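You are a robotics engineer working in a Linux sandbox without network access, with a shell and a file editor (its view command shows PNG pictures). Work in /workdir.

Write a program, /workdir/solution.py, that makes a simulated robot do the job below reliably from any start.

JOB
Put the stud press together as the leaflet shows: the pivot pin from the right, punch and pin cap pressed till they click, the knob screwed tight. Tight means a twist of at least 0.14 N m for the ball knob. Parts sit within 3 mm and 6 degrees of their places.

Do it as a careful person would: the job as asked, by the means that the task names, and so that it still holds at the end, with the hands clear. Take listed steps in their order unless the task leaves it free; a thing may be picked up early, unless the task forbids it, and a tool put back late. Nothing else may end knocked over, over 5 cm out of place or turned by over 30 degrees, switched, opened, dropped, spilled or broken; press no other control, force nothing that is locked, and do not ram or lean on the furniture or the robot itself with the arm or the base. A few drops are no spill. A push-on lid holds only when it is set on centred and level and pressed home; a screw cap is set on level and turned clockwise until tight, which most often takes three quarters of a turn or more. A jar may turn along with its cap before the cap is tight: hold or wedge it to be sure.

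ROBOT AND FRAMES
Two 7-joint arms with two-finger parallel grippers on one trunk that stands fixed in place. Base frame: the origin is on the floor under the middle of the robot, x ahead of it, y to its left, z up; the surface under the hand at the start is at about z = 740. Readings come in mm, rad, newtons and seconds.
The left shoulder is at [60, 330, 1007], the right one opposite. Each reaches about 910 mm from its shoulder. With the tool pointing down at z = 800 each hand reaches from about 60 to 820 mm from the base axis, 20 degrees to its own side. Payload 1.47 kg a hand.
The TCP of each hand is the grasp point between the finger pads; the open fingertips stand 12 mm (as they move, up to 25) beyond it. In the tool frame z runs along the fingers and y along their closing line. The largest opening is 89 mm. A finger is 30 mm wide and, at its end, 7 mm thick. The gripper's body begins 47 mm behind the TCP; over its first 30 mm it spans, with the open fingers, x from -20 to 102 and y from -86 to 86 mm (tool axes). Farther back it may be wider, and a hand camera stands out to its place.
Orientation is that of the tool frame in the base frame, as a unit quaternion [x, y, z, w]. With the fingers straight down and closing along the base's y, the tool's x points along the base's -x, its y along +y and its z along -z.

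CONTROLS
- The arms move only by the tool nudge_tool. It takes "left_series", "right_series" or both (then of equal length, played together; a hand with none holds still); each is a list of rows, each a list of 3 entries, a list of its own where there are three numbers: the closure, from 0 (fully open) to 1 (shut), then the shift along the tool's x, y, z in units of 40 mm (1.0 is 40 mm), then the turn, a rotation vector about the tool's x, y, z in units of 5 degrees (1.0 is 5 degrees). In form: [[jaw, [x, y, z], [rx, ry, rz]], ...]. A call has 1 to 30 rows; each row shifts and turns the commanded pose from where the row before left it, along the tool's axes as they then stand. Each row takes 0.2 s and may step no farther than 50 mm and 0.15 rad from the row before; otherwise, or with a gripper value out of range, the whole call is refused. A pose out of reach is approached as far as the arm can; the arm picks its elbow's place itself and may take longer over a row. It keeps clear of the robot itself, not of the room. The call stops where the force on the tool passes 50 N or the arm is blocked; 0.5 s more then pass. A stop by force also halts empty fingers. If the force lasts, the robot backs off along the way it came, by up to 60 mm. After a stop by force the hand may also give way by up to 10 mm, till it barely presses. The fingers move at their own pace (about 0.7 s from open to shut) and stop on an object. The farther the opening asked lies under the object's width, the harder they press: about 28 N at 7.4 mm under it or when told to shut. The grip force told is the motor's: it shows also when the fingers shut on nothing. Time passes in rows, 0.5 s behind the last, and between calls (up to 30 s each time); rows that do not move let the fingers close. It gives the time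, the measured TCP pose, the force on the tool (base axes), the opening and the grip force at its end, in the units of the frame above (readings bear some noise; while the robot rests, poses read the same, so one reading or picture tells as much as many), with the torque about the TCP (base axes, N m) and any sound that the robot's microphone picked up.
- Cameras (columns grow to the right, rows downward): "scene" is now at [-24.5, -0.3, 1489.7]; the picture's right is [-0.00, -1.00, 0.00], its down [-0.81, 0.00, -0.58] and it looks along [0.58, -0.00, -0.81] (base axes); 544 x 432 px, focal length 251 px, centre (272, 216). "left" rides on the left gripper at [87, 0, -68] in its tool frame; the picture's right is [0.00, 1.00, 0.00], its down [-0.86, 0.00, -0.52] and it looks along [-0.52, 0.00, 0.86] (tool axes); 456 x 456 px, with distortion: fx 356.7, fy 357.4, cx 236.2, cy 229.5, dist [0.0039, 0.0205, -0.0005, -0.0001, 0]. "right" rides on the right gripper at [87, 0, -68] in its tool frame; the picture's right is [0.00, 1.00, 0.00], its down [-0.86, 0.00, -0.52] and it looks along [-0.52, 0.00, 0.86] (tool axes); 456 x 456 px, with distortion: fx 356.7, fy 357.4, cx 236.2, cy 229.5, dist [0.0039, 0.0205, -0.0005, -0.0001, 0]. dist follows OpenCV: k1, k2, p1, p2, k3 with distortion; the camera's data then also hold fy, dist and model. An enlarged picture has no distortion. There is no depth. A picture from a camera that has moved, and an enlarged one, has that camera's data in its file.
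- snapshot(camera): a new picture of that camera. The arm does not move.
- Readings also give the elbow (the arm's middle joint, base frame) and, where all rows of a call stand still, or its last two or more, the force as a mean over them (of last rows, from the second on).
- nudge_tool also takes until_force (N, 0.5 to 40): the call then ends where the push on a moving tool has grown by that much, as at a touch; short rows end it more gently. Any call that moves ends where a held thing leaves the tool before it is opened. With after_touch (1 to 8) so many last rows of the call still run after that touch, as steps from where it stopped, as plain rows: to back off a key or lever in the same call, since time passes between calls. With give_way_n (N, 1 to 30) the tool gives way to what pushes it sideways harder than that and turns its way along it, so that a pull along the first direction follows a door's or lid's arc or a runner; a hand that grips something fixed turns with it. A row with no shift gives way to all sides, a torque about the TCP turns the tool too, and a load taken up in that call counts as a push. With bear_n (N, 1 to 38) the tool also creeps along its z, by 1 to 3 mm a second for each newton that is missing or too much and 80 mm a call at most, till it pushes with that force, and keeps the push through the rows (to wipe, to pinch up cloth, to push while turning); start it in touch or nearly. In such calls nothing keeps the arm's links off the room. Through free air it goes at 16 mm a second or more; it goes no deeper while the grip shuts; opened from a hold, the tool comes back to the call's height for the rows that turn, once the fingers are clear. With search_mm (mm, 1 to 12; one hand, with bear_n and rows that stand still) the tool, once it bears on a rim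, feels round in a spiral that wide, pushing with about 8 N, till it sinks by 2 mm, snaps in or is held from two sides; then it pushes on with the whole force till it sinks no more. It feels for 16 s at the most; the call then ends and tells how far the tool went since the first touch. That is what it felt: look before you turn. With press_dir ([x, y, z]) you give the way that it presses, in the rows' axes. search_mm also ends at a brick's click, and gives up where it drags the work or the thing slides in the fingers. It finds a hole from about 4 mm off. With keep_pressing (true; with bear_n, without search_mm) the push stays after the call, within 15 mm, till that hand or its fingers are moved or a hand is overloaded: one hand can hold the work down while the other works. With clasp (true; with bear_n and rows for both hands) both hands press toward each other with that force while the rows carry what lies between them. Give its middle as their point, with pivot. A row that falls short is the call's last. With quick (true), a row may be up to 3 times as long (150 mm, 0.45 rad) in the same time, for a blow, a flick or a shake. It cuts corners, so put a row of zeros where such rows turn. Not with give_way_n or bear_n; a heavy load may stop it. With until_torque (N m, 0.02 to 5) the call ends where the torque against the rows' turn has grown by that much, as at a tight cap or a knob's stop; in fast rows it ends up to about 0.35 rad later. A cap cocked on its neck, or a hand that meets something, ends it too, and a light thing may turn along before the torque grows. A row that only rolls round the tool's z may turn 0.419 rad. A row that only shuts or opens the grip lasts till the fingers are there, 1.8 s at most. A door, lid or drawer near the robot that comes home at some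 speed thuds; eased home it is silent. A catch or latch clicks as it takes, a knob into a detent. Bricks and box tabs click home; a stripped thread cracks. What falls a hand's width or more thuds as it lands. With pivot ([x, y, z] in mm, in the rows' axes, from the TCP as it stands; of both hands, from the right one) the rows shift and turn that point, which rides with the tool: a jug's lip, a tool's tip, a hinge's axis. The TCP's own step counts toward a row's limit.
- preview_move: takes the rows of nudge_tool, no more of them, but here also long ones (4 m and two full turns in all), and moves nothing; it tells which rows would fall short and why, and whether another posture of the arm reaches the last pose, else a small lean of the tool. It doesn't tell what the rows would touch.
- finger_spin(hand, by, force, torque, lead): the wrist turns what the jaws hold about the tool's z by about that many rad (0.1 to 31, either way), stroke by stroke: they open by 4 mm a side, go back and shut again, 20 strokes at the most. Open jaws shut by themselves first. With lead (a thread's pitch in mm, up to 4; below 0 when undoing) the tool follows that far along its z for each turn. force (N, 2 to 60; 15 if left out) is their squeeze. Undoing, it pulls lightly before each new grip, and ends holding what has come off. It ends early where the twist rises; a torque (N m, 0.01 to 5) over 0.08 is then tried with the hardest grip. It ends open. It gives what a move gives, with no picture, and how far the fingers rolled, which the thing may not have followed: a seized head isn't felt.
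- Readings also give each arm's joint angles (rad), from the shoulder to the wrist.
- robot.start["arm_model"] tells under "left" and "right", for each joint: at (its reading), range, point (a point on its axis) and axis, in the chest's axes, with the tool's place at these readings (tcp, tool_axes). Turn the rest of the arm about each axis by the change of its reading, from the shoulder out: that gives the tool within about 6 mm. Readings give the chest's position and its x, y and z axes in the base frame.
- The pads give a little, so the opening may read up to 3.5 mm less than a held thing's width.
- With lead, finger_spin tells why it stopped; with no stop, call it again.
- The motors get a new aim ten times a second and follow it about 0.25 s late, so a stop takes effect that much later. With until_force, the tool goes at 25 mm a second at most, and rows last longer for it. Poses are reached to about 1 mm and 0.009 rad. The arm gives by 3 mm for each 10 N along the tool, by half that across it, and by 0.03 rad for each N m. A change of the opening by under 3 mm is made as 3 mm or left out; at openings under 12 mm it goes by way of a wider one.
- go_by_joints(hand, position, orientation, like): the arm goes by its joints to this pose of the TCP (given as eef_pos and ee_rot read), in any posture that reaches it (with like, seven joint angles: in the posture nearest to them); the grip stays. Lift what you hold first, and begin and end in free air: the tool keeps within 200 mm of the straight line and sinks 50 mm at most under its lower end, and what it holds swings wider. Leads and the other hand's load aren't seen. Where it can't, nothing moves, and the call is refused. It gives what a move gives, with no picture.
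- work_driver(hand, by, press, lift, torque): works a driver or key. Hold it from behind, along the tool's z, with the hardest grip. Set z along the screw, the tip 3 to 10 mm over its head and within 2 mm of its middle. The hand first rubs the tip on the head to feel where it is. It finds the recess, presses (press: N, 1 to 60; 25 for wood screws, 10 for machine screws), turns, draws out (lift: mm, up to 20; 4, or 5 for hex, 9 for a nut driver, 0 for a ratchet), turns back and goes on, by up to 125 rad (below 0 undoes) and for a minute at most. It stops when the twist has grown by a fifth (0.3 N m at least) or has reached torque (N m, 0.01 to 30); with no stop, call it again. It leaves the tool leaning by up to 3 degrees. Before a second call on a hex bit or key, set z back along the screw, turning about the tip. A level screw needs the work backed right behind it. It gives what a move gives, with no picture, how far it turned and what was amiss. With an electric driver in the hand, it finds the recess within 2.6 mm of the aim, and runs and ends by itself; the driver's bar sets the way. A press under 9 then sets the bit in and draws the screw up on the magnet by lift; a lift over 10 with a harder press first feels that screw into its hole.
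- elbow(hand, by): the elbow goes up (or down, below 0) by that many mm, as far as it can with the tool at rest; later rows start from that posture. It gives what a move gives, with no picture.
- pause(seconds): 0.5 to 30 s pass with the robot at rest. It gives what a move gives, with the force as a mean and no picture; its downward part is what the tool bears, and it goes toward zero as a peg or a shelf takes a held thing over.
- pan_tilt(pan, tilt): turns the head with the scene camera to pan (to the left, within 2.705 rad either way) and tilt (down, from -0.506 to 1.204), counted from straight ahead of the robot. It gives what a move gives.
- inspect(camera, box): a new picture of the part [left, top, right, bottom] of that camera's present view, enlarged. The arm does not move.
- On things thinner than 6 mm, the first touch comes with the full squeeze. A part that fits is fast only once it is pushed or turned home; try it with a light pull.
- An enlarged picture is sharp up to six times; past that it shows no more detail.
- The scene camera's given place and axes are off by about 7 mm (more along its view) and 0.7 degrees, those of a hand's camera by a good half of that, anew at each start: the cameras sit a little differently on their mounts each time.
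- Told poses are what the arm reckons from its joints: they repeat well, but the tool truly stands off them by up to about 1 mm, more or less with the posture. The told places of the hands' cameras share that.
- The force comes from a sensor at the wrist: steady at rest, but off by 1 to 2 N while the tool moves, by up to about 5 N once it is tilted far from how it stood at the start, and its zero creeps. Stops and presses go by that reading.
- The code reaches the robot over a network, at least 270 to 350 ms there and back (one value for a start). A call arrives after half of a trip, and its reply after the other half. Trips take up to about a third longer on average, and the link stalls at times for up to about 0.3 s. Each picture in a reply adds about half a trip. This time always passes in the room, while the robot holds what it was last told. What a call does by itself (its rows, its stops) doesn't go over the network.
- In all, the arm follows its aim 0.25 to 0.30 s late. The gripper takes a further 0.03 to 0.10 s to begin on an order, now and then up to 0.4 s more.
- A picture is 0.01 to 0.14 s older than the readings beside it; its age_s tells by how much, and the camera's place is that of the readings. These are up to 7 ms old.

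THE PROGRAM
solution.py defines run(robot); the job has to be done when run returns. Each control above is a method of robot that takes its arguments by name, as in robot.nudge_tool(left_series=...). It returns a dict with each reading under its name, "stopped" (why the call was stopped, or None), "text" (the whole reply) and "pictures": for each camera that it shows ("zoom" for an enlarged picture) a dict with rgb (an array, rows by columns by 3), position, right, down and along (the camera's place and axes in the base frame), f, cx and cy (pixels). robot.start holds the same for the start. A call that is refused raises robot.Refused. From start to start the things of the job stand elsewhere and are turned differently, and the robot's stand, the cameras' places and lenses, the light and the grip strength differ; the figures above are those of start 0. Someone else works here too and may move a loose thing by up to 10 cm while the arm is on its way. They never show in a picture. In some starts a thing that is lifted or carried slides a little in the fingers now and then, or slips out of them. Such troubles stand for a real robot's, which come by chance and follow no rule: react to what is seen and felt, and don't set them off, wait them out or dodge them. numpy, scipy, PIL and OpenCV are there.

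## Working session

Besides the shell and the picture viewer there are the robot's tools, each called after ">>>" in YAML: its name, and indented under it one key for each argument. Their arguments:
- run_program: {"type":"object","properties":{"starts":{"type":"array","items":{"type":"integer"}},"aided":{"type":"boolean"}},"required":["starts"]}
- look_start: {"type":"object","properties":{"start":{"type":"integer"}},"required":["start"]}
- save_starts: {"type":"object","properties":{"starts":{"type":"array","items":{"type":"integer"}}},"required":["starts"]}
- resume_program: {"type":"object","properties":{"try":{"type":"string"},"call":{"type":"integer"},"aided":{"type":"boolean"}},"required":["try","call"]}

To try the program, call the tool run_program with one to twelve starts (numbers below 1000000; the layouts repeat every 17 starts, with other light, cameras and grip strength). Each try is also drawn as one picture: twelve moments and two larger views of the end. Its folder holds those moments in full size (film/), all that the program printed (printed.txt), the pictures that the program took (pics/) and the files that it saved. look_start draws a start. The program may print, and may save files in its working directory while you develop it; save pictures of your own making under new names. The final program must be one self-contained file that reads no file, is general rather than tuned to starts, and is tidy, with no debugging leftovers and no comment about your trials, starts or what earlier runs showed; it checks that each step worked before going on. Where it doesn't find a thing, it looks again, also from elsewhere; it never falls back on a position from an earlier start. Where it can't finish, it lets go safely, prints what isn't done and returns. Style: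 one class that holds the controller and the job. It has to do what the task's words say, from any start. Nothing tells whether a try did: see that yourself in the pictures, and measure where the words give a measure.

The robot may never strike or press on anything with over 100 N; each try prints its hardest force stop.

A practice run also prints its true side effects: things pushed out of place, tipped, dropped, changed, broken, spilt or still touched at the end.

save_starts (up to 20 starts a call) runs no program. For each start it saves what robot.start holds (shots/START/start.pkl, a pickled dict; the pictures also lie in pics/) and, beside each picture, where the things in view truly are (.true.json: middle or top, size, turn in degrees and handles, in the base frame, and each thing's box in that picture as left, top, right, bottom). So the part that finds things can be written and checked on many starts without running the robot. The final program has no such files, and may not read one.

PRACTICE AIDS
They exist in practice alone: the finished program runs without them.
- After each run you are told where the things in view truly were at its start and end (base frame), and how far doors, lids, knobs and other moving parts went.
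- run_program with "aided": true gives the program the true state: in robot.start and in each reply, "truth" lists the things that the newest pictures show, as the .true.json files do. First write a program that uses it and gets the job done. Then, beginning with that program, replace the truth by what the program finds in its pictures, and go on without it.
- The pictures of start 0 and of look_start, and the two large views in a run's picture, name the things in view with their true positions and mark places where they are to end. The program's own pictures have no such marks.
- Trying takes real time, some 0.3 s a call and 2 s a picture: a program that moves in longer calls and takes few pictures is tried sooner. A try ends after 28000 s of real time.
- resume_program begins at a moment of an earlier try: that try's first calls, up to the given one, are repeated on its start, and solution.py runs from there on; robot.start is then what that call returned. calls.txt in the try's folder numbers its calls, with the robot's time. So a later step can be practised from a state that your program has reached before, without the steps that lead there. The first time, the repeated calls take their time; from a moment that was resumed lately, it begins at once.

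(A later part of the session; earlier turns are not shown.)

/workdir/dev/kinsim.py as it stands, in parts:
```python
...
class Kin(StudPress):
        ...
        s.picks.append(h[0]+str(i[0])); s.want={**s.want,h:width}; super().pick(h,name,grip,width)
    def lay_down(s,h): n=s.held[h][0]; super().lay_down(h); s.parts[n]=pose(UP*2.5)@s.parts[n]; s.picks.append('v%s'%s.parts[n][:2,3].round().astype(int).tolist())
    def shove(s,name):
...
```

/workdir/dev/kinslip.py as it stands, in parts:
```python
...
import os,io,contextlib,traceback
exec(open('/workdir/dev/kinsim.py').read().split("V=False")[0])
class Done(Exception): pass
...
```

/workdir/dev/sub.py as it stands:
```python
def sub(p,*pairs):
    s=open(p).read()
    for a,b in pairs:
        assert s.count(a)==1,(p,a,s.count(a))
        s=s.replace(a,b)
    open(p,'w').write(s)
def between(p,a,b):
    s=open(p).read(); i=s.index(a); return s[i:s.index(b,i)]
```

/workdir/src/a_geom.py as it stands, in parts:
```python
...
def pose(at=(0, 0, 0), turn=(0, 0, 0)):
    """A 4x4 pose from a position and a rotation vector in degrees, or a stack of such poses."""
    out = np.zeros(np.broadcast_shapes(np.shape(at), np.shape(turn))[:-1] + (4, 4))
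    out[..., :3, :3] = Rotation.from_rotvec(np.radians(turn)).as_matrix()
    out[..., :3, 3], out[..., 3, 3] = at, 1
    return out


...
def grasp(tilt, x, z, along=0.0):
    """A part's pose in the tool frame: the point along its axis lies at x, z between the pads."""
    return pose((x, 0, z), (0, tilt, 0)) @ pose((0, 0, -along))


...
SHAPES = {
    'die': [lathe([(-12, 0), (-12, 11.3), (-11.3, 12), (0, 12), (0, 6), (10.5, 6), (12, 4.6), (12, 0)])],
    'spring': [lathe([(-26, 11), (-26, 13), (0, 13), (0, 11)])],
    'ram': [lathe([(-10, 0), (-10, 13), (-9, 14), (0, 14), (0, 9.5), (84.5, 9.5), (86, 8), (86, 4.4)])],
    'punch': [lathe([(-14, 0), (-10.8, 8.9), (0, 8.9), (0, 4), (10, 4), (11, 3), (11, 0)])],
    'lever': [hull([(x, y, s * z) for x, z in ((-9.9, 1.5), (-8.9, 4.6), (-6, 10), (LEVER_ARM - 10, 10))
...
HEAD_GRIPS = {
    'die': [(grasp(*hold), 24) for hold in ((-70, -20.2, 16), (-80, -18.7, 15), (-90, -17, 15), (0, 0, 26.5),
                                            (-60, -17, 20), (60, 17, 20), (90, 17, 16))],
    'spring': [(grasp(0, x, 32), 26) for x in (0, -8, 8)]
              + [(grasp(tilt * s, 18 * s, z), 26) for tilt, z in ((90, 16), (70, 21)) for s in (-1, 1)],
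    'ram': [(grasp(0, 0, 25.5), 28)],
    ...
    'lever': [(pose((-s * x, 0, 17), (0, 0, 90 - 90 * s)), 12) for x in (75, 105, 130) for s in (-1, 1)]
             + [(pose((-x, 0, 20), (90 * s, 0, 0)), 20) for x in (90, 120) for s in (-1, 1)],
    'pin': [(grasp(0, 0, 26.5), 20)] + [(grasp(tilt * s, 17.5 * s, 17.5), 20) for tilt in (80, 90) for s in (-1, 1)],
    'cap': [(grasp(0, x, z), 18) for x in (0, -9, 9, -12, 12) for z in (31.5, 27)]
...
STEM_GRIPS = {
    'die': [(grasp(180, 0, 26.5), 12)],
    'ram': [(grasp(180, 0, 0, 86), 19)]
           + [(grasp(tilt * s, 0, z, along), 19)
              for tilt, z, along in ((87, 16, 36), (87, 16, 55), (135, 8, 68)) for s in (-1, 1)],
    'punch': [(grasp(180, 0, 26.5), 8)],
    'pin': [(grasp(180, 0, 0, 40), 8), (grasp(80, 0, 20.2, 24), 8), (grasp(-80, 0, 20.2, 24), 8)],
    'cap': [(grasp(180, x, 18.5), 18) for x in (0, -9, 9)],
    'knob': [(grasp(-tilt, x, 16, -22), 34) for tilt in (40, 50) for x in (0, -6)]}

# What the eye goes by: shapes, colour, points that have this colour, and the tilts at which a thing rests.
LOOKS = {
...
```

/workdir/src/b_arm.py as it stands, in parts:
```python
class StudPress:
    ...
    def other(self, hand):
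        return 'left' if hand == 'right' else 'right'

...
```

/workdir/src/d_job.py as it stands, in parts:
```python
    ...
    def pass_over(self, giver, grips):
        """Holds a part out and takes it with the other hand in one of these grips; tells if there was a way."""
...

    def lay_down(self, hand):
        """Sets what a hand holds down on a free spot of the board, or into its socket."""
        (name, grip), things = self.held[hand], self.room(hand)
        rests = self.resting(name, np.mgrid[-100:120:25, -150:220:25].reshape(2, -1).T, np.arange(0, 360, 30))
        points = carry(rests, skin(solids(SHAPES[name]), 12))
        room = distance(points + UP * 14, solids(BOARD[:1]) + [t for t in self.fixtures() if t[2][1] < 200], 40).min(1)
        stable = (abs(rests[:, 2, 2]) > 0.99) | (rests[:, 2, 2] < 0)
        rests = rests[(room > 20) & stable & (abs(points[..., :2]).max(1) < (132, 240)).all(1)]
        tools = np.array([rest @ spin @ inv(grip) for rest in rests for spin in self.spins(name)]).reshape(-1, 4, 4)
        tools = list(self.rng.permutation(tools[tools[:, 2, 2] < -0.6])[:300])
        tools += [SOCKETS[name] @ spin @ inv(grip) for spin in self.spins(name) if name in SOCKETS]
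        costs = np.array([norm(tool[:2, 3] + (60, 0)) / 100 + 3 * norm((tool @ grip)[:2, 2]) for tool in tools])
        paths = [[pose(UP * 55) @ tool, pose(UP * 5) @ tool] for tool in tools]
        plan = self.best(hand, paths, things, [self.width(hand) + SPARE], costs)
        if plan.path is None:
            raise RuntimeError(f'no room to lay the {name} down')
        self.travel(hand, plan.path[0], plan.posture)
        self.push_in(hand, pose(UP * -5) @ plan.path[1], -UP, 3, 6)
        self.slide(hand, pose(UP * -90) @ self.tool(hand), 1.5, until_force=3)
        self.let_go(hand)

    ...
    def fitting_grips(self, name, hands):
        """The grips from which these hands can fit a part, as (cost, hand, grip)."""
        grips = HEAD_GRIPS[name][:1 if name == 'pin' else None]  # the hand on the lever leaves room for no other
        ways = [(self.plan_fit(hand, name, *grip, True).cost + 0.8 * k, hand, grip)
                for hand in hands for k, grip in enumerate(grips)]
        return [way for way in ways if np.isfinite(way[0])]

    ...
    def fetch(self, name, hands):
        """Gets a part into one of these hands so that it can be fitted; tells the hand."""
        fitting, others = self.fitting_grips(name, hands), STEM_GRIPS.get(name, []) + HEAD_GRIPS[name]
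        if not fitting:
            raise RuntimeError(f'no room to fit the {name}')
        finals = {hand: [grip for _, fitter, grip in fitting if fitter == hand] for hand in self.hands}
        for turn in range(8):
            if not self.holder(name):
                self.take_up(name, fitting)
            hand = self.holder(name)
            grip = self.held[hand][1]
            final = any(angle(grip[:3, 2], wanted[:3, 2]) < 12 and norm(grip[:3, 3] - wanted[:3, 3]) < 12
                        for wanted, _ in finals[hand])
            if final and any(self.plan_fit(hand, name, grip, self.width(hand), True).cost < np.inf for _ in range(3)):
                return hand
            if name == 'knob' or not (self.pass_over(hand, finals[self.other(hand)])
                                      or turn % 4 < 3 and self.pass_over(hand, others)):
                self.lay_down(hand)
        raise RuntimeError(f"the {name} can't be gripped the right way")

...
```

```bash
cd /workdir && cat src/c_eye.py
```

```text
    # ------------------------------------------------------------ seeing

    def eye(self, view):
        """The pose of the camera that took a picture."""
        return inv(self.station[view.camera]) @ view.told @ self.mount[view.camera]

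    def look(self, camera, point=None, radius=None, tiles=1):
        """An undistorted picture, enlarged round a point if one is given, put together from tiles."""
        plain = self.plain[camera]
        middle = half = plain.size / 2
        if point is not None:
            eye = self.eye(plain) if camera == 'scene' else self.tool(camera) @ CAMERA @ self.mount[camera]
            ahead = carry(inv(eye), np.array(point, float))
            half = np.clip(plain.f * radius / max(ahead[2], 1) * half / half.min(), half / 6, half)
            middle = np.clip(project(plain, ahead), half, plain.size - half)
        whole, side = None, 2 * half / (0.95 * tiles + 0.05)
        for corner in itertools.product(range(tiles), repeat=2):
            corner = middle - half + 0.95 * side * corner
            corners = np.round([corner, corner + side]).astype(int).ravel().tolist()
            tile = self.call('inspect', camera=camera, box=corners)['pictures']['zoom']
            if whole is None:
                size = (np.array(tile['rgb'].shape[:2]) * (0.95 * tiles + 0.05)).astype(int) - 8 * (tiles - 1)
                whole = dict(tile, rgb=np.full((*size, 3), np.nan, np.float32))
            scale = whole['f'] / tile['f']
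            shift = [whole[key] - 0.5 - scale * (tile[key] - 0.5) for key in ('cx', 'cy')]
            laid = cv2.warpAffine(
                np.float32(tile['rgb']) + 1, np.c_[np.eye(2) * scale, shift], size[::-1],
                flags=cv2.INTER_NEAREST if tiles == 1 else cv2.INTER_LINEAR, borderValue=(np.nan,) * 3)
            ratio = whole['rgb'] / laid
            gain = np.nanmedian(ratio, (0, 1)) if np.isfinite(ratio).any() else 1
            whole['rgb'] = np.where(np.isnan(whole['rgb']), laid * gain, whole['rgb'])
        whole['rgb'] = np.nan_to_num(whole['rgb'], nan=np.nanmedian(whole['rgb']))
        return picture(camera, whole, sum((moved(self.body(hand), self.station[hand]) for hand in self.hands), []))

    def screens(self, view, name):
        """All that may hide a thing in a picture."""
        arms = [thing for thing in view.arms if distance(view.told[None, :3, 3], [thing])[0] > 12]
        arms = moved(arms, inv(self.station[view.camera]))
        if name in SHAPES:
            return arms + self.fixtures([name]) + solids(self.leaflet[:1])
        return arms + [solid for part, at in self.parts.items() for solid in solids(SHAPES[part], at)]

    def template(self, name, direction, count):
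        """About count points, with tangents, of a thing's outline as seen from a direction."""
        key = name, *direction, count
        if key not in self.templates:
            points, tangents = outline(self.looks[name][0], MIDDLES[name] + unit(direction) * 700, 1.5)
            if name == 'ram' and direction[0] > 1:  # the polished shaft shows a streak along its axis
                streak = np.array([(9, 0, z) for z in range(4, 84, 3)])
                points, tangents = np.vstack([points, streak]), np.vstack([tangents, 0 * streak + UP])
            flat = points - np.outer(points @ unit(direction), unit(direction))
            apart = np.sort(np.unique(np.round(flat / 2.5), axis=0, return_index=True)[1])
            chosen = apart[np.linspace(0, len(apart) - 1, count).astype(int)]
            self.templates[key] = points[chosen].astype(np.float32), tangents[chosen].astype(np.float32)
        return self.templates[key]

    def depth_map(self, view, name):
        """How far each pixel may look for a thing: up to other things, and not at all on their edges."""
        if name not in view.maps:
            rays = np.mgrid[2:view.size[1]:4, 2:view.size[0]:4][::-1].transpose(1, 2, 0)
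            rays = np.dstack([(rays - view.centre) / view.f, np.ones(rays.shape[:2])])
            eye = self.eye(view)
            things = moved(self.screens(view, name), inv(eye))
            depth = 2000 * (1 - cover(2000 * rays.reshape(-1, 3), np.zeros(3), things).reshape(rays.shape[:2]))
            depth[[0, -1]] = depth[:, [0, -1]] = -100
            depth = cv2.resize(depth.astype(np.float32) + 4, view.size, interpolation=cv2.INTER_NEAREST)
            if name in SHAPES:
                known = sum((moved(SHAPES[part], at) for part, at in self.parts.items() if part != name),
                            moved(LOOKS['frame'][0], self.frame) + BOARD + RING)
                points = carry(inv(eye), outline(known, eye[:3, 3], 1.5)[0])
                points = points[sample(view, depth, project(view, points)) > points[:, 2] - 4]
                for pixel, away in zip(project(view, points), points[:, 2]):
                    cv2.circle(depth, np.round(pixel).astype(int), int(1.5 + 1.5 * view.f / max(away, 60)), -100, -1)
            view.maps[name] = depth
        return view.maps[name]

    def match(self, name, poses, view, blur, count=60):
        """A picture's evidence for a thing at each pose: below 0 where it should show there and doesn't."""
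        _, colour, marks, _ = self.looks[name]
        depth, poses = self.depth_map(view, name), (inv(self.eye(view)) @ poses).astype(np.float32)
        marks = carry(poses, np.array(marks, np.float32))
        middles, pixels = marks.mean(1), project(view, marks)
        seen = sample(view, depth, pixels) > marks[..., 2]
        score = -0.15 * seen.mean(1)
        white = self.white.get(view.camera, np.full(3, np.median(view.rgb)))
        hue = ((sample(view, tint_map(view, colour, white), pixels) * seen).sum(1) + 0.01) / (seen.sum(1) + 0.02)
        shown = np.flatnonzero(inside(view, project(view, middles), -60) & (middles[:, 2] > 30) & (hue > 0.1))
        poses, middles, hue = poses[shown], middles[shown], np.minimum(0.2 + 1.3 * hue[shown, None], 1)
        toward = -unit(np.einsum('nij,ni->nj', poses[:, :3, :3], middles))
        if name in ROUND:
            poses = poses @ pose(turn=np.degrees(np.arctan2(toward[:, 1:2], toward[:, :1])) * UP).astype(np.float32)
            toward = np.c_[norm(toward[:, :2], axis=1), 0 * shown, toward[:, 2]]
        groups = np.round(toward * 6).astype(int)
        codes = (groups + 6) @ [1, 13, 169]
        for code in np.unique(codes):
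            chosen = np.flatnonzero(codes == code)
            points, tangents = self.template(name, groups[chosen[0]], count)
            points, tangents = carry(poses[chosen], points), tangents @ poses[chosen, :3, :3].transpose(0, 2, 1)
            x, y = (tangents[..., i] * points[..., 2] - points[..., i] * tangents[..., 2] for i in (0, 1))
            pixels = project(view, points)
            edges = sample(view, edge_map(view, blur * view.f / np.median(middles[chosen, 2])), pixels)
            agreed = (edges[..., 0] * (x * x - y * y) + edges[..., 1] * 2 * x * y) / (x * x + y * y + 1e-3)
            seen = sample(view, depth, pixels) > points[..., 2]
            score[shown[chosen]] = ((agreed * hue[chosen] - 0.15) * seen).mean(1)
        return score

    def narrow(self, name, poses, views, stages, axes=np.eye(3), doubt=None):
        """Jitters and selects poses in stages of (blur, kept, shift, turn); the best one and its evidence."""
        for blur, kept, shift, turn in stages:
            poses = np.repeat(poses, max(1, 1500 // len(poses)), axis=0)
            jitter = self.rng.normal(size=(2, len(poses), 3)) * self.rng.uniform(0, 1.3, (len(poses), 1))
            middles = carry(poses, MIDDLES[name][None])[:, 0]
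            poses = pose(middles + (jitter[0] * shift) @ axes.T, (jitter[1] * turn) @ axes.T) @ pose(-middles) @ poses
            scores = np.array([self.match(name, poses, view, blur) for view in views]).T
            best = np.argsort((doubt(poses) if doubt else 0) - scores.sum(1))[:kept]
            poses, scores = poses[best], scores[best]
        return poses[0], scores[0]

    def fit(self, name, views, model, leeway, start=0.0, reaches=(5, 3, 2, 2)):
        """Parameters, expected within leeway of 0, that lay the shapes' edges on those of the pictures.

        model(parameters, k) is the shapes' pose in the frame of camera k.  Also tells the share of
        the visible edges that was found in each picture.
        """
        shapes, leeway = self.looks[name][0], np.array(leeway, float)
        found = 0 * leeway + start
        screens = [moved(self.screens(view, name), inv(self.eye(view))) for view in views]
        for reach in reaches:
            slopes, offsets, weights, owners = [], [], [], []
            for k, view in enumerate(views):
                at = model(found, k)
                step = 5 * norm(carry(at, shapes[0][1][:3, 3])) / view.f
                points, tangents = outline(shapes, inv(at)[:3, 3], step)
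                ahead = carry(at, points)
                seen = (inside(view, project(view, ahead), 4) & (ahead[:, 2] > 30)
                        & (cover(ahead, np.zeros(3), screens[k], 1.5) == 0))
                if not seen.any():
                    continue
                points, pixels = points[seen], project(view, ahead[seen])
                normals = unit(project(view, carry(at, points + 0.1 * tangents[seen])) - pixels)[:, ::-1] * [1, -1]
                offset, clear = nearest_edges(view, pixels, normals, reach)
                slope = np.array([((project(view, carry(model(found + 0.01 * nudge, k), points)) - pixels)
                                   * normals).sum(1) / 0.01 for nudge in np.eye(len(found))]).T
                for values, new in zip((slopes, offsets, weights, owners),
                                       (slope, offset + slope @ found, clear, np.full(len(clear), k))):
                    values.append(new)
            if not slopes:
                return found, np.zeros(len(views))
            slopes, offsets, weights, owners = map(np.concatenate, (slopes, offsets, weights, owners))
            for scale in (reach / 2, reach / 3, reach / 3):
                weighted = slopes.T * weights / (1 + ((offsets - slopes @ found) / scale) ** 2) * 0.3
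                found = np.linalg.solve(weighted @ slopes + np.diag(leeway ** -2), weighted @ offsets)
        good = (abs(offsets - slopes @ found) < 1.2) & (weights > 0.15)
        return found, np.bincount(owners, good, len(views)) / np.maximum(np.bincount(owners, None, len(views)), 20)

    def ground(self, points):
        """The height of what lies under some points."""
        height = np.full(len(points), TABLE)
        for _, at, half in solids(BOARD) + solids(CASTING[:2], self.frame):
            over = (abs((points[:, :2] - at[:2, 3]) @ at[:2, :2]) < half[:2]).all(1)
            height[over] = np.maximum(height[over], at[2, 3] + half[2])
        return height

    def resting(self, name, spots, yaws, heights=None):
        """The poses in which a thing may rest with its middle over some spots."""
        shapes, _, marks, tilts = self.looks[name]
        out = []
        for tilt in tilts:
            for yaw in [0] if name in ROUND and tilt % 180 == 0 else yaws:
                at = pose(turn=(0, 0, yaw)) @ pose(turn=(tilt, 0, 0)) @ pose(-np.mean(marks, 0))
                points = skin(solids(shapes, at), 6)
                foot = points[points[:, 2] < points[:, 2].min() + 1].mean(0)
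                floor = self.ground(spots + foot[:2]) - points[:, 2].min() if heights is None else heights
                out.append(np.float32(pose(np.c_[spots, floor + 0 * spots[:, 0]]) @ at))
        return np.concatenate(out)

    def search(self, name, views, poses, blur=4.0, rivals=12):
        """The best of many poses, bettered, and each picture's evidence for it."""
        scores = np.concatenate([sum(self.match(name, some, view, blur, 36) for view in views)
                                 for some in np.array_split(poses, len(poses) // 100000 + 1)])
        poses, found = poses[np.argsort(-scores)[:20000]], []
        length = np.ptp(skin(solids(self.looks[name][0]), 30), axis=0).max()
        spin = 50 * blur / length
        stages = [(blur * size, kept, np.array([1, 1, 0.4]) * blur * size, np.array([1.2, 1.2, 2]) * spin * size)
                  for size, kept in ((0.75, 60), (0.5, 25), (0.35, 10), (0.25, 1))]
        while len(poses) and len(found) < rivals:
            middles = carry(poses, MIDDLES[name][None])[:, 0]
            axes = poses[:, :3, 2:3] if name in ROUND else poses[:, :3, :3]
            alike = (norm(middles - middles[0], axis=1) < 15 + length / 4) & ((axes * axes[0]).sum(1).min(1) > 0.8)
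            found.append(self.narrow(name, poses[alike][:60], views, stages))
            poses = poses[~alike]
        return max(found, key=lambda pair: pair[1].sum())

    def refine(self, name, at, views, shift, turn, axes=np.eye(3), rough=None):
        """A pose bettered by the pictures' edges, within so many mm and degrees along the given axes."""
        eyes, middle = [inv(self.eye(view)) for view in views], carry(at, MIDDLES[name])
        start = np.eye(4) if rough is None else pose(-middle) @ rough @ inv(at) @ pose(middle)
        start = np.r_[start[:3, 3] @ axes, Rotation.from_matrix(start[:3, :3]).as_rotvec(degrees=True) @ axes]

        def changed(by):
            return pose(middle + axes @ by[:3], axes @ by[3:6]) @ pose(-middle) @ at

        def model(by, k):  # each view has a depth of its own, so that a part's apparent size doesn't place it
            return pose(unit(carry(eyes[k], middle)) * by[6 + k]) @ eyes[k] @ changed(by)

        depths = np.full(len(views), 5.0 if name in ROUND else 0.01)
        found, shares = self.fit(name, views, model, np.r_[shift, turn, depths], np.r_[start, 0 * depths])
        return changed(found), shares

    def anchored(self, view):
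        """The view, with its camera's place put right by the edges of the press in it."""
        at, shares = self.refine('frame', self.frame, [view], [0.7] * 3, [0.12] * 3)
        if shares[0] > 0.5:
            station = self.station[view.camera]
            view.told = station @ self.frame @ inv(at) @ inv(station) @ view.told
        return view

    def press_moved(self, hand):
        """Whether the head's camera, or else the hand's, shows the press elsewhere than it was."""
        shifts = np.mgrid[-110:111:5, -110:111:5, 0:1].reshape(3, -1).T
        near, scores = norm(shifts, axis=1) < 20, 0
        for camera in 'scene', hand:
            view = self.look(camera, carry(self.frame, MIDDLES['frame']), 260)
            scores = scores + self.match('frame', pose(shifts) @ self.frame, view, 3)
            if scores[near].max() > scores[~near].max() + 0.03:
                return False
        return scores[near].max() < scores[~near].max() - 0.1

    def follow_frame(self):
        """Notes how far the press has been pushed, and with it all that belongs on it."""
        rough, shift, turn = self.frame, np.array([3, 3, 0.001]), np.array([0.001, 0.001, 1.5])
        for wide in False, True:
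            if wide:
                spots = np.mgrid[-150:150:6, -150:150:6].reshape(2, -1).T
                poses = self.resting('frame', spots, np.arange(-40, 41, 4), heights=MIDDLES['frame'][2])
                rough = self.search('frame', [self.look('scene', (10, 0, 100), 330)], poses, 5, 3)[0]
                rough = pose((*rough[:2, 3], 0), UP * np.degrees(np.arctan2(rough[1, 0], rough[0, 0])))
            view = self.look('scene', carry(rough, np.array([10, 0, 100])), 170)
            rough, _ = self.narrow('frame', rough[None], [view], [(3, 20, shift, turn), (1, 1, shift / 3, turn / 3)])
            at, shares = max((self.refine('frame', pose((x, 0, 0)) @ rough, [view], shift, turn)
                              for x in (0, -4, 4, -8, 8)), key=lambda fit: fit[1][0])
            if shares[0] > 0.75:
                change, self.frame = at @ inv(self.frame), at
                self.goals = {name: change @ goal for name, goal in self.goals.items()}
                self.parts.update({name: change @ self.parts[name] for name in self.done})
                return

    def measure(self, name, cameras, shift=(3, 3, 3), turn=(3, 3, 3), focus=None):
        """Betters a part's pose from close pictures and tells their evidence for it.

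        The part may be off by about shift and turn: along the tool's axes if a hand holds it.
        """
        at, holder = self.place(name), self.holder(name)
        point, radius = focus or (MIDDLES[name], {'lever': 105, 'ram': 70}.get(name, 42))
        views = [self.look(camera, carry(at, np.array(point)), radius) for camera in cameras]
        if distance(carry(at, np.array([point])), solids(FRAME, self.frame))[0] < 60:
            views = [self.anchored(view) for view in views]
        axes = self.tool(holder)[:3, :3] if holder else np.eye(3)
        stages = [(blur, kept, np.multiply(shift, size), np.multiply(turn, size)) for blur, kept, size in (
            (2.5, 100, 1), (1.2, 60, 0.6), (0.8, 30, 0.4), (0.6, 10, 0.25), (0.6, 1, 0.1))]

        def doubt(poses):
            off = (carry(poses, MIDDLES[name][None])[:, 0] - carry(at, MIDDLES[name])) @ axes / shift
            tipped = np.degrees(np.cross(at[:3, 2], poses[:, :3, 2])) @ axes / turn
            return 0.02 * (off ** 2 + tipped ** 2).sum(1)

        rough, evidence = self.narrow(name, at[None], views, stages, axes, doubt)
        if holder:  # it may also have slid or swung far between the pads
            x, z, swing = np.mgrid[-15:16:2.5, -15:16:2.5, -60:61:3].reshape(3, -1, 1)
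            pads = self.tool(holder) @ pose((0, 0, 18))
            slid = pads @ pose(x * (1, 0, 0) + z * UP, swing * (0, 1, 0)) @ inv(pads) @ at
            slid = slid[np.argsort(-sum(self.match(name, slid, view, 2.5) for view in views))[:300]]
            pinched = carry(inv(at), pads[None, :3, 3])
            rival, support = self.narrow(name, slid, views, [
                (blur, kept, np.array([1, 0.4, 1]) * blur, np.array([0.3, 1, 0.3]) * blur)
                for blur, kept in ((2, 100), (1.2, 30), (0.8, 10), (0.6, 1))], axes,
                lambda poses: 0.008 * norm(carry(poses, pinched)[:, 0] - pads[:3, 3], axis=1))
            if support.sum() > max(evidence.sum() + 0.12, 0.25):
                at, rough, evidence = realigned(at, rival) if name in ROUND else rival, rival, support
        rough = realigned(at, rough) if name in ROUND else rough
        fine, _ = self.refine(name, at, views, shift, turn, axes, rough)
        if evidence.max() > 0.1:
            self.put(name, realigned(at, fine) if name in ROUND else fine)
        return evidence

    def watch(self, hand, points, across=None, keep_off=(), name=None):
        """Takes a hand to where its camera sees some points, if possible square to another line of sight."""
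        points, things = np.array(points, float), self.room(hand) + list(keep_off)
        screens = self.room(hand, [name])
        tools, costs = [], []
        for azimuth, height, away in itertools.product(np.radians(range(0, 360, 30)), (0.15, 0.6, 1.5, 6), (190, 260)):
            toward = -unit([np.cos(azimuth), np.sin(azimuth), height])
            eye = pointing(points.mean(0) - toward * away, toward, UP)
            cost = 8 * (cover(points, eye[:3, 3], screens) > 0).mean() + away / 150
            cost += 0 if across is None else 4 * (toward @ unit(across)) ** 2
            tools += [eye @ pose(turn=(0, 0, roll)) @ inv(CAMERA) for roll in range(0, 360, 90)]
            costs += [cost] * 4
        costs += np.maximum(35 - self.hand_gap(np.array(tools), self.width(hand), things, 15), 0) * 0.3
        plan = self.best(hand, np.array(tools)[:, None], things, [self.width(hand)], costs, 60)
        if plan.path is None:
            raise RuntimeError(f'the {hand} camera finds no place to look from')
        self.travel(hand, plan.path[0], plan.posture)

    def calibrate(self, view, doubt):
        """Measures the press in one more picture and adjusts that camera's mount and station to all of them."""
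        camera = view.camera
        stages = [(doubt * size, kept, doubt * size, doubt * size / 8)
                  for size, kept in ((1, 60), (0.5, 20), (0.25, 5), (0.1, 1))]
        at, _ = self.narrow('press', np.eye(4)[None], [view], stages)
        before = self.station[camera]
        self.station[camera] = before @ at
        at, shares = self.refine('press', np.eye(4), [view], [5] * 3, [2] * 3)
        ahead, self.station[camera] = inv(self.eye(view)) @ at, before
        if shares[0] < 0.5:
            return False
        view.maps.clear()
        self.sightings[camera].append((view, ahead))
        views, aheads = zip(*self.sightings[camera])
        level = pose(before[:3, 3], UP * np.degrees(np.arctan2(before[1, 0], before[0, 0])))
        leeway = np.array([100] * 3 + [0.1, 0.1, 10] + [4, 4, 6] + [0.5] * 3 + [0.3] * 3 * len(views))
        corners = np.array([[0, -60, 30], [0, 60, 30], [-40, 0, 180], [80, 0, 200], [60, 0, 0]], float)

        def model(by, k):
            return (inv(pose(by[12:].reshape(-1, 3)[k]) @ views[k].told @ pose(by[6:9], by[9:12]))
                    @ level @ pose(by[:3], by[3:6]))

        def misfit(by):
            return np.concatenate([by / leeway] + [(carry(model(by, k), corners) - carry(seen, corners)).ravel() / 2
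                                                   for k, seen in enumerate(aheads)])

        by = least_squares(misfit, 0 * leeway).x
        for _ in range(2):
            self.station[camera], self.mount[camera] = level @ pose(by[:3], by[3:6]), pose(by[6:9], by[9:12])
            by, shares = self.fit('press', views, model, leeway, start=by, reaches=(4, 2))
        self.station[camera], self.mount[camera] = level @ pose(by[:3], by[3:6]), pose(by[6:9], by[9:12])
        wood = np.mgrid[-125:135:8, -235:235:8, 1:2].reshape(3, -1).T
        pixels = project(view, carry(inv(self.eye(view)), wood))
        shown = inside(view, pixels) & (cover(wood, self.eye(view)[:3, 3], self.screens(view, 'knob')) == 0)
        if shown.sum() > 300:
            self.white.setdefault(camera, np.median(sample(view, view.rgb, pixels[shown]), 0) / WOOD)
        return True

    def find_press(self):
        """Finds the press with the head's camera, turning the head if need be, and then the leaflet."""
        spots = np.mgrid[250:800:12, -400:400:12].reshape(2, -1).T
        poses = self.resting('press', spots, np.arange(-32, 33, 4), heights=119)
        for turn in (None, (0.0, 0.95), (0.4, 0.85), (-0.4, 0.85)):
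            if turn:
                self.call('pan_tilt', pan=turn[0], tilt=turn[1])
            self.station['scene'] = BENCH_TOP
            wide = self.plain['scene'] = self.look('scene')
            at, evidence = self.search('press', [wide], poses, 10, 3)
            self.station['scene'] = self.station['scene'] @ at
            if evidence[0] > 0.15 and self.calibrate(self.look('scene', (0, 0, 0), 330), 5):
                break
        else:
            raise RuntimeError("the press can't be found")
        self.station = dict.fromkeys(self.station, self.station['scene'])
        spots = np.mgrid[200:520:14, -400:480:14].reshape(2, -1).T
        at, evidence = self.search('leaflet', [wide], self.resting('leaflet', spots, np.arange(-40, 41, 4)), 10, 3)
        stand = pose((*at[:2, 3], TABLE), UP * np.degrees(np.arctan2(at[1, 0], at[0, 0])))
        self.leaflet = moved(LEAFLET, stand) if evidence[0] > 0.2 else [box((200, 500), (-200, 500), (TABLE, 270))]

    def outlooks(self, hand):
        """Tool poses from which a hand's camera sees its side of the board; the first two see all of it."""
        side = SIDE[hand]
        return [pointing((-30, side * 150, 340), (-0.25, 0, -1), (-1, 0, 0)),
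                pointing((10, side * 150, 340), (0.25, 0, -1), (1, 0, 0)),
                self.frame @ pointing((-10, side * 70, 290), (0, -side * 0.2, -1), (0, side, 0)),
                self.frame @ pointing((0, side * 150, 225), (0.1, -side, -0.15), UP)]

    def set_up(self):
        """Finds the press, measures it with each camera and takes the first survey pictures."""
        for hand in self.hands:
            self.open_to(hand, 89)
            self.park(hand)
        shapes, colour, marks, tilts = LOOKS['frame']
        shapes, marks = moved(shapes, self.frame) + BOARD + RING, carry(self.frame, np.array(marks))
        self.looks['press'] = shapes, colour, marks, tilts
        self.templates, self.sightings = {}, {camera: [] for camera in self.plain}
        self.find_press()
        self.parts = dict(SOCKETS)
        self.views = [self.look('scene', (30, 0, 0), 330, 2)]
        for hand in self.hands:
            for k, outlook in enumerate(self.outlooks(hand)):
                self.travel(hand, outlook)
                if k < 2:
                    view = self.look(hand, tiles=2)
                    self.views.append(view)
                else:
                    view = self.look(hand, carry(self.frame, np.array([10, 0, 130])), 130)
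                self.calibrate(view, 4 if self.sightings[hand] else 12)
            if len(self.sightings[hand]) < 3:
                raise RuntimeError(f"the {hand} camera can't make out the press")
            self.park(hand)
        self.ready = True

    def take_survey(self, shift=0):
        """Fresh pictures of the whole board from the head and from each free hand."""
        free = [hand for hand in self.hands if hand not in self.held]
        for hand in free:
            self.park(hand)
        self.views.append(self.look('scene', (30 + shift, 0, 0), 330, 2))
        for hand in free:
            for outlook in self.outlooks(hand)[:2]:
                self.travel(hand, pose((shift, 0, abs(shift) / 2)) @ outlook)
                self.views.append(self.look(hand, tiles=2))
            self.park(hand)

    def locate(self, name):
        """Finds a loose part in the survey's pictures; while it is in doubt, looks closer or from elsewhere."""
        spots = np.mgrid[-270:330:6, -300:330:6].reshape(2, -1).T
        spots = spots[distance(np.c_[spots, self.ground(spots) + 12], self.fixtures() + solids(NEIGHBOURS)) > 6]
        homes = np.float32([SOCKETS.get(name, self.goals[name]), self.goals[name]])
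        poses = np.r_[self.resting(name, spots, np.arange(0, 360, 10)), homes]
        free = [hand for hand in self.hands if hand not in self.held]
        shifts, examined = [-120, 120] + [0] * (not self.views), []
        while True:
            at, evidence = self.search(name, self.views, poses) if self.views else (np.eye(4), np.zeros(1))
            middle = carry(at, MIDDLES[name])
            for view in self.views:
                view.maps.clear()
            if evidence.sum() > 0.7 and (evidence > 0.1).sum() > 1 and np.sort(evidence)[-3:].sum() > 0.45:
                break
            again = sum(norm(middle - spot) < 25 for spot in examined)
            if evidence.sum() > 0.2 and again < 2 and len(examined) < 6 and free:
                hand = free[0] if middle[1] > 0 else free[-1]
                points = carry(at, np.array(LOOKS[name][2], float))
                self.watch(hand, points + UP * 3, middle - self.eye(self.views[-1])[:3, 3])
                self.views.append(self.look(hand, middle, 110))
                self.park(hand)
                examined.append(middle)
            elif shifts:
                self.take_survey(shifts.pop())
            else:
                raise RuntimeError(f"the {name} can't be found")
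        if name != 'spring':
            at = self.refine(name, at, self.views, [2] * 3, [3] * 3)[0]
        self.parts[name] = self.settled(name, at)

    def settled(self, name, at):
        """The resting pose that lies close to a measured one, if there is one."""
        middle, (x, y, _) = carry(at, MIDDLES[name]), at[:3, 2]
        if name in SOCKETS and norm(carry(SOCKETS[name], MIDDLES[name]) - middle) < 4.5 and angle(at[:3, 2], -UP) < 15:
            return SOCKETS[name]
        yaw = np.arctan2(x, -y) if name in ROUND else np.arctan2(at[1, 0], at[0, 0])
        for rest in self.resting(name, middle[None, :2], [np.degrees(yaw)]):
            leeway = {'knob': 25, 'lever': 3}.get(name, 12 if abs(rest[2, 2]) > 0.99 else 5)
            if (angle(rest[:3, 2], at[:3, 2]) < leeway and norm(carry(rest, MIDDLES[name]) - middle) < 4.5
                    and (name in ROUND or abs(rest[2, 0] - at[2, 0]) < 0.03)):
                return rest
        return at

    def survey(self):
        """Locates all parts whose place isn't known."""
        for name in ('lever', 'knob', 'cap', 'die', 'punch', 'ram', 'spring', 'pin'):
            if name not in self.parts and not self.holder(name):
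                self.locate(name)
        self.views = []
```

```bash
cd /workdir && cp -r src src_ctx12 && cat dev/offl.py | head -40; cat dev/build.sh dev/final.sh; nproc; free -m; export OMP_NUM_THREADS=1; (timeout 500 python dev/kinslip.py 13,19,28 400 lever > /tmp/a.txt 2>&1 &); timeout 500 python dev/kinslip.py 17,24,32 400 lever; cat /tmp/a.txt
```

```text
exec(open('/workdir/dev/fake.py').read())
import time
from PIL import Image
np.set_printoptions(precision=2,suppress=True,linewidth=170)
NAMES={'cup die':'die','return spring':'spring','press ram':'ram','stud punch':'punch','press lever':'lever','pivot pin':'pin','pin cap':'cap','ball knob':'knob','stud press leaflet':'leaflet','press frame':'press'}
def load(n,run='016'):
    st,V,T=pickle.load(open(f'/workdir/runs/{run}_start{n}/views.pkl','rb'))
    r=Fake(0); r.start=st; s=StudPress(r); T={NAMES[k]:v for k,v in T.items() if k in NAMES}
    c=T['press']['centre']; S=s.S0=pose((c[0]-10,c[1],749)); s.T=T
    s.station={k:S for k in ('left','right','scene')}; P=[]
    for cam,told,f,c,rgb,read,_ in V:
        s.read=read
        P.append(picture(cam,dict(position=told[:3,3],right=told[:3,0],down=told[:3,1],along=told[:3,2],f=f,cx=c[0]+.5,cy=c[1]+.5,rgb=rgb),sum((moved(s.body(h),S) for h in s.hands),[])))
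        P[-1].raw=rgb; P[-1].tool={h:S@s.tool(h) for h in s.hands}
    return s,P
def draw(s,view,items,crop=None,scale=2,name='press'):
    im=cv2.resize(np.ascontiguousarray(getattr(view,'raw',view.rgb.astype(np.uint8))),None,fx=scale,fy=scale,interpolation=cv2.INTER_CUBIC)
    E=s.eye(view)
    for shapes,at in items:
        p,_=outline(shapes,(inv(at)@E)[:3,3],2.0); p=carry(at,p); p=p[cover(p,E[:3,3],s.screens(view,name))==0]
        for u in (project(view, carry(inv(E),p))+.5)*scale-.5:
            if 0<=u[0]<im.shape[1]-1 and 0<=u[1]<im.shape[0]-1: im[int(u[1]+.5),int(u[0]+.5)]=(255,0,255)
    if crop is not None:
        u=(project(view, carry(inv(E),np.array(crop[0],float)))*scale).astype(int); r=crop[1]
        im=np.array(Image.fromarray(im).crop((u[0]-r,u[1]-r,u[0]+r,u[1]+r)))
    return im
def sheet(ims,cols,out='/tmp/m.png'):
    w=max(i.shape[1] for i in ims); h=max(i.shape[0] for i in ims)
    M=Image.new('RGB',(w*cols,h*((len(ims)+cols-1)//cols)))
    for k,i in enumerate(ims): M.paste(Image.fromarray(i),(w*(k%cols),h*(k//cols)))
    M.save(out)
def calib(s,P,show=False):
    s.station={k:pose((0,0,749)) for k in s.station}; s.parts=dict(SOCKETS)
    spots=np.mgrid[250:800:12,-400:400:12].reshape(2,-1).T
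    at,sc=s.search('press',P[:1],s.resting('press',spots,np.arange(-24,25,4),heights=119),10)
    s.station['scene']=s.station['scene']@at
    ok=[s.calibrate(P[1],5)]
    for h,i in (('right',6),('left',10)):
        s.station[h]=s.station['scene']
        for k in range(4):
#!/bin/bash
# dev build: sources + dev helpers + given experiment
cd /workdir; cat src/[a-y]_*.py dev/devbase.py "$@" > solution.py; python3 -m py_compile solution.py
#!/bin/bash
# the final, self-contained program
cd /workdir; cat src/[a-z]_*.py > solution.py; python3 -m py_compile solution.py
2
               total        used        free      shared  buff/cache   available
Mem:            3984         363        3453          13         411        3621
Swap:              0           0           0
FAIL 17 lever L12 l0[lever 90 [94, 85]]l8r0[pin 0 [112, -140]][lever -90 [-176, 54]]r5l1r6l0 16 {'no room to lay the pin down.': 5}
FAIL 24 lever L6 l0r0[pin 0 [54, -238]]v[-108, -100]r5l1r6l0 15 {'no room to lay the pin down.': 7}
FAIL 32 lever L14 l0r0[pin 0 [115, -85]]v[-108, -100]r5l1r6l0 16 {'no room to lay the pin down.': 7}
FAIL 13 lever L15 l0[lever -90 [59, 88]]l9r1l8r0[pin 100 [210, -231]][lever 180 [89, 257]]r3l6r0v[90, -195] 17 {'no room to lay the lever down.': 4, 'no hand can take the lever.': 2}
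FAIL 19 lever L10 l0[lever -90 [-34, -96]]l7r4l6r0[pin 0 [47, -81]] 9 {'no room to lay the lever down.': 6}
FAIL 28 lever L11 l0[lever 180 [83, -96]]l0[lever 90 [-6, 81]]>[25, 0]>[25, 0]>[-72, 19]l6r0[pin 0 [-86, -83]] 12 {'no hand can take the lever.': 3, 'no room to lay the lever down.': 2}
```

```bash
cd /workdir && cat > /tmp/ed.py <<'EOF'
exec(open('dev/sub.py').read())
sub('src/d_job.py',
("""    def lay_down(self, hand):
        \"\"\"Sets what a hand holds down on a free spot of the board, or into its socket.\"\"\"
""","""    def lay_down(self, hand, passes=2):
        \"\"\"Sets what a hand holds on a free spot of the board or into its socket, if need be by the other hand.\"\"\"
"""),
("stable = (abs(rests[:, 2, 2]) > 0.99) | (rests[:, 2, 2] < 0)","stable = (rests[:, 2, 2] > 0.99) | (rests[:, 2, 2] < 0) | (name == 'lever')"),
("""        if plan.path is None:
            raise RuntimeError(f'no room to lay the {name} down')
""","""        if plan.path is None:
            if passes and len(self.held) == 1 and self.pass_over(hand, ALL_GRIPS[name]):
                return self.lay_down(self.other(hand), passes - 1)
            raise RuntimeError(f'no room to lay the {name} down')
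"""),
("        fitting, others = self.fitting_grips(name, hands), STEM_GRIPS.get(name, []) + HEAD_GRIPS[name]\n","        fitting = self.fitting_grips(name, hands)\n"),
("or turn % 4 < 3 and self.pass_over(hand, others)):","or turn % 3 < 2 and self.pass_over(hand, ALL_GRIPS[name])):"),
)
sub('src/a_geom.py',
("""    'knob': [(grasp(-tilt, x, 16, -22), 34) for tilt in (40, 50) for x in (0, -6)]}
""","""    'knob': [(grasp(-tilt, x, 16, -22), 34) for tilt in (40, 50) for x in (0, -6)]}
ALL_GRIPS = {name: STEM_GRIPS.get(name, []) + HEAD_GRIPS[name] for name in SHAPES}
"""))
sub('dev/kinsim.py',("def lay_down(s,h): n=s.held[h][0]; super().lay_down(h); s.parts","def lay_down(s,h,p=2):\n        n=s.held[h][0]; super().lay_down(h,p)\n        if p==2: s.parts"))
EOF
python /tmp/ed.py; cat dev/fake.py | head; export OMP_NUM_THREADS=1; (timeout 500 python dev/kinslip.py 13,19,28,31,38 400 lever > /tmp/a.txt 2>&1 &); timeout 500 python dev/kinslip.py 17,24,32,33 400 lever; sleep 20; cat /tmp/a.txt
```

```text
import pickle, json, sys, glob, os
import numpy as np
src=''.join(open(f).read() for f in sorted(glob.glob('/workdir/src/[a-y]_*.py')))
exec(compile(src,'src','exec'))
class Fake:
    class Refused(Exception): pass
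    def __init__(s,n):
        s.start=pickle.load(open(f'/workdir/shots/{n}/start.pkl','rb'))
def truth(n):
    out={}
ok 17 lever L12 l0[lever 90 [94, 85]]l8r0[pin 0 [112, -140]][lever -90 [-176, 54]]r5l1r6v[-81, -97]l6r0v[90, -195]l7r4l6r0 23 
ok 24 lever L6 l0r0[pin 0 [54, -238]]v[-108, -100]r5l1r6v[-81, -153]l7r0v[90, -195]l0r0 18 
ok 32 lever L14 l0r0[pin 0 [115, -85]]v[-108, -100]r5l1r6v[-81, -153]l7r0v[90, -195]l0r0 21 
FAIL 33 lever L14 l0r0[pin 100 [124, -166]][lever 90 [82, -110]] 11 {'no hand can take the pin.': 6}
ok 13 lever L15 l0[lever -90 [59, 88]]l9r1l8r0[pin 100 [210, -231]]v[58, -100]r3[pin 100 [20, 110]]l7r0v[90, -195]l6r0 20 
ok 19 lever L10 l0[lever -90 [-34, -96]]l7r4l6r0[pin 0 [47, -81]]v[58, -125]l5r0v[90, -195]l6r0 15 
ok 28 lever L11 l0[lever 180 [83, -96]]l0[lever 90 [-6, 81]]>[25, 0]>[25, 0]>[-72, 19]l6r0[pin 0 [-86, -83]]v[46, 191]l5r0v[90, -195]l6r0 20 {'no hand can take the lever.': 3}
FAIL 31 lever L9 l0[lever 180 [112, -108]]l0[lever 180 [103, -97]]l0[lever -90 [-17, -127]]l7r0v[90, -195]r0v[90, -195]r0v[90, -195]r0v[90, -195]r0 23 {'the right hand finds no room for the pin.': 5}
```

```bash
cd /workdir && cat > /tmp/ed.py <<'EOF'
exec(open('dev/sub.py').read())
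sub('src/a_geom.py',
("""             + [(pose((-x, 0, 20), (90 * s, 0, 0)), 20) for x in (90, 120) for s in (-1, 1)],
""","""             + [(pose((-x, 0, 20), (-90, 0, 0)), 20) for x in (90, 120)],
"""),
("""    'punch': [(grasp(180, 0, 26.5), 8)],
""","""    'punch': [(grasp(180, 0, 26.5), 8)],
    'lever': [(pose((-x, 0, 20), (90, 0, 0)), 20) for x in (90, 120)],
"""))
EOF
python /tmp/ed.py; cat /tmp/a.txt | tail -1; export OMP_NUM_THREADS=1; (timeout 500 python dev/kinslip.py 31,38,20 400 lever > /tmp/a.txt 2>&1 &); timeout 500 python dev/kinslip.py 1034,1010,1044 400 ; sleep 20; cat /tmp/a.txt
```

```text
ok 38 lever L4 l0[lever 180 [25, -113]]l0[lever -90 [108, -157]]>[-72, 19]l9r0v[90, -195]r0v[90, -195]r0l8r0 18 {'no hand can take the lever.': 1, 'the right hand finds no room for the pin.': 2}
FAIL 1034 knob L10 l0[knob 107 [15, 123]]>[-18, -18]>[-24, -6]>[24, 6]>[-24, -6]>[24, 6]>[-24, -6]>[24, 6] 20 {'no hand can take the knob.': 7}
ok 1010 die L11 l0[die 90 [11, -74]]>[24, -6]>[25, 0]>[75, 0]r6[die 90 [-49, 148]]>[25, -43]r6l7r0[die 120 [-15, -160]]r4l7r0 43 {'no hand can take the die.': 4}
ok 1044 die L4 r0[die 120 [71, -240]]>[25, 0]>[25, 0]>[22, 13]r0[die 0 [-76, -75]]l7[die 120 [-25, -70]]>[-100, 0]r0 18 {'no hand can take the die.': 4}
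ok 31 lever L9 l0[lever 180 [112, -108]]l0[lever 180 [103, -97]]l0[lever -90 [16, -127]]r8l5r0 10 
ok 38 lever L4 l0[lever 180 [25, -113]]l0[lever -90 [108, -157]]>[-72, 19]r9l0r0 9 {'no hand can take the lever.': 1}
ok 20 lever L15 l0r0[pin 0 [89, -73]]v[58, -100]l5r0v[90, -195]l0r0 13 
```

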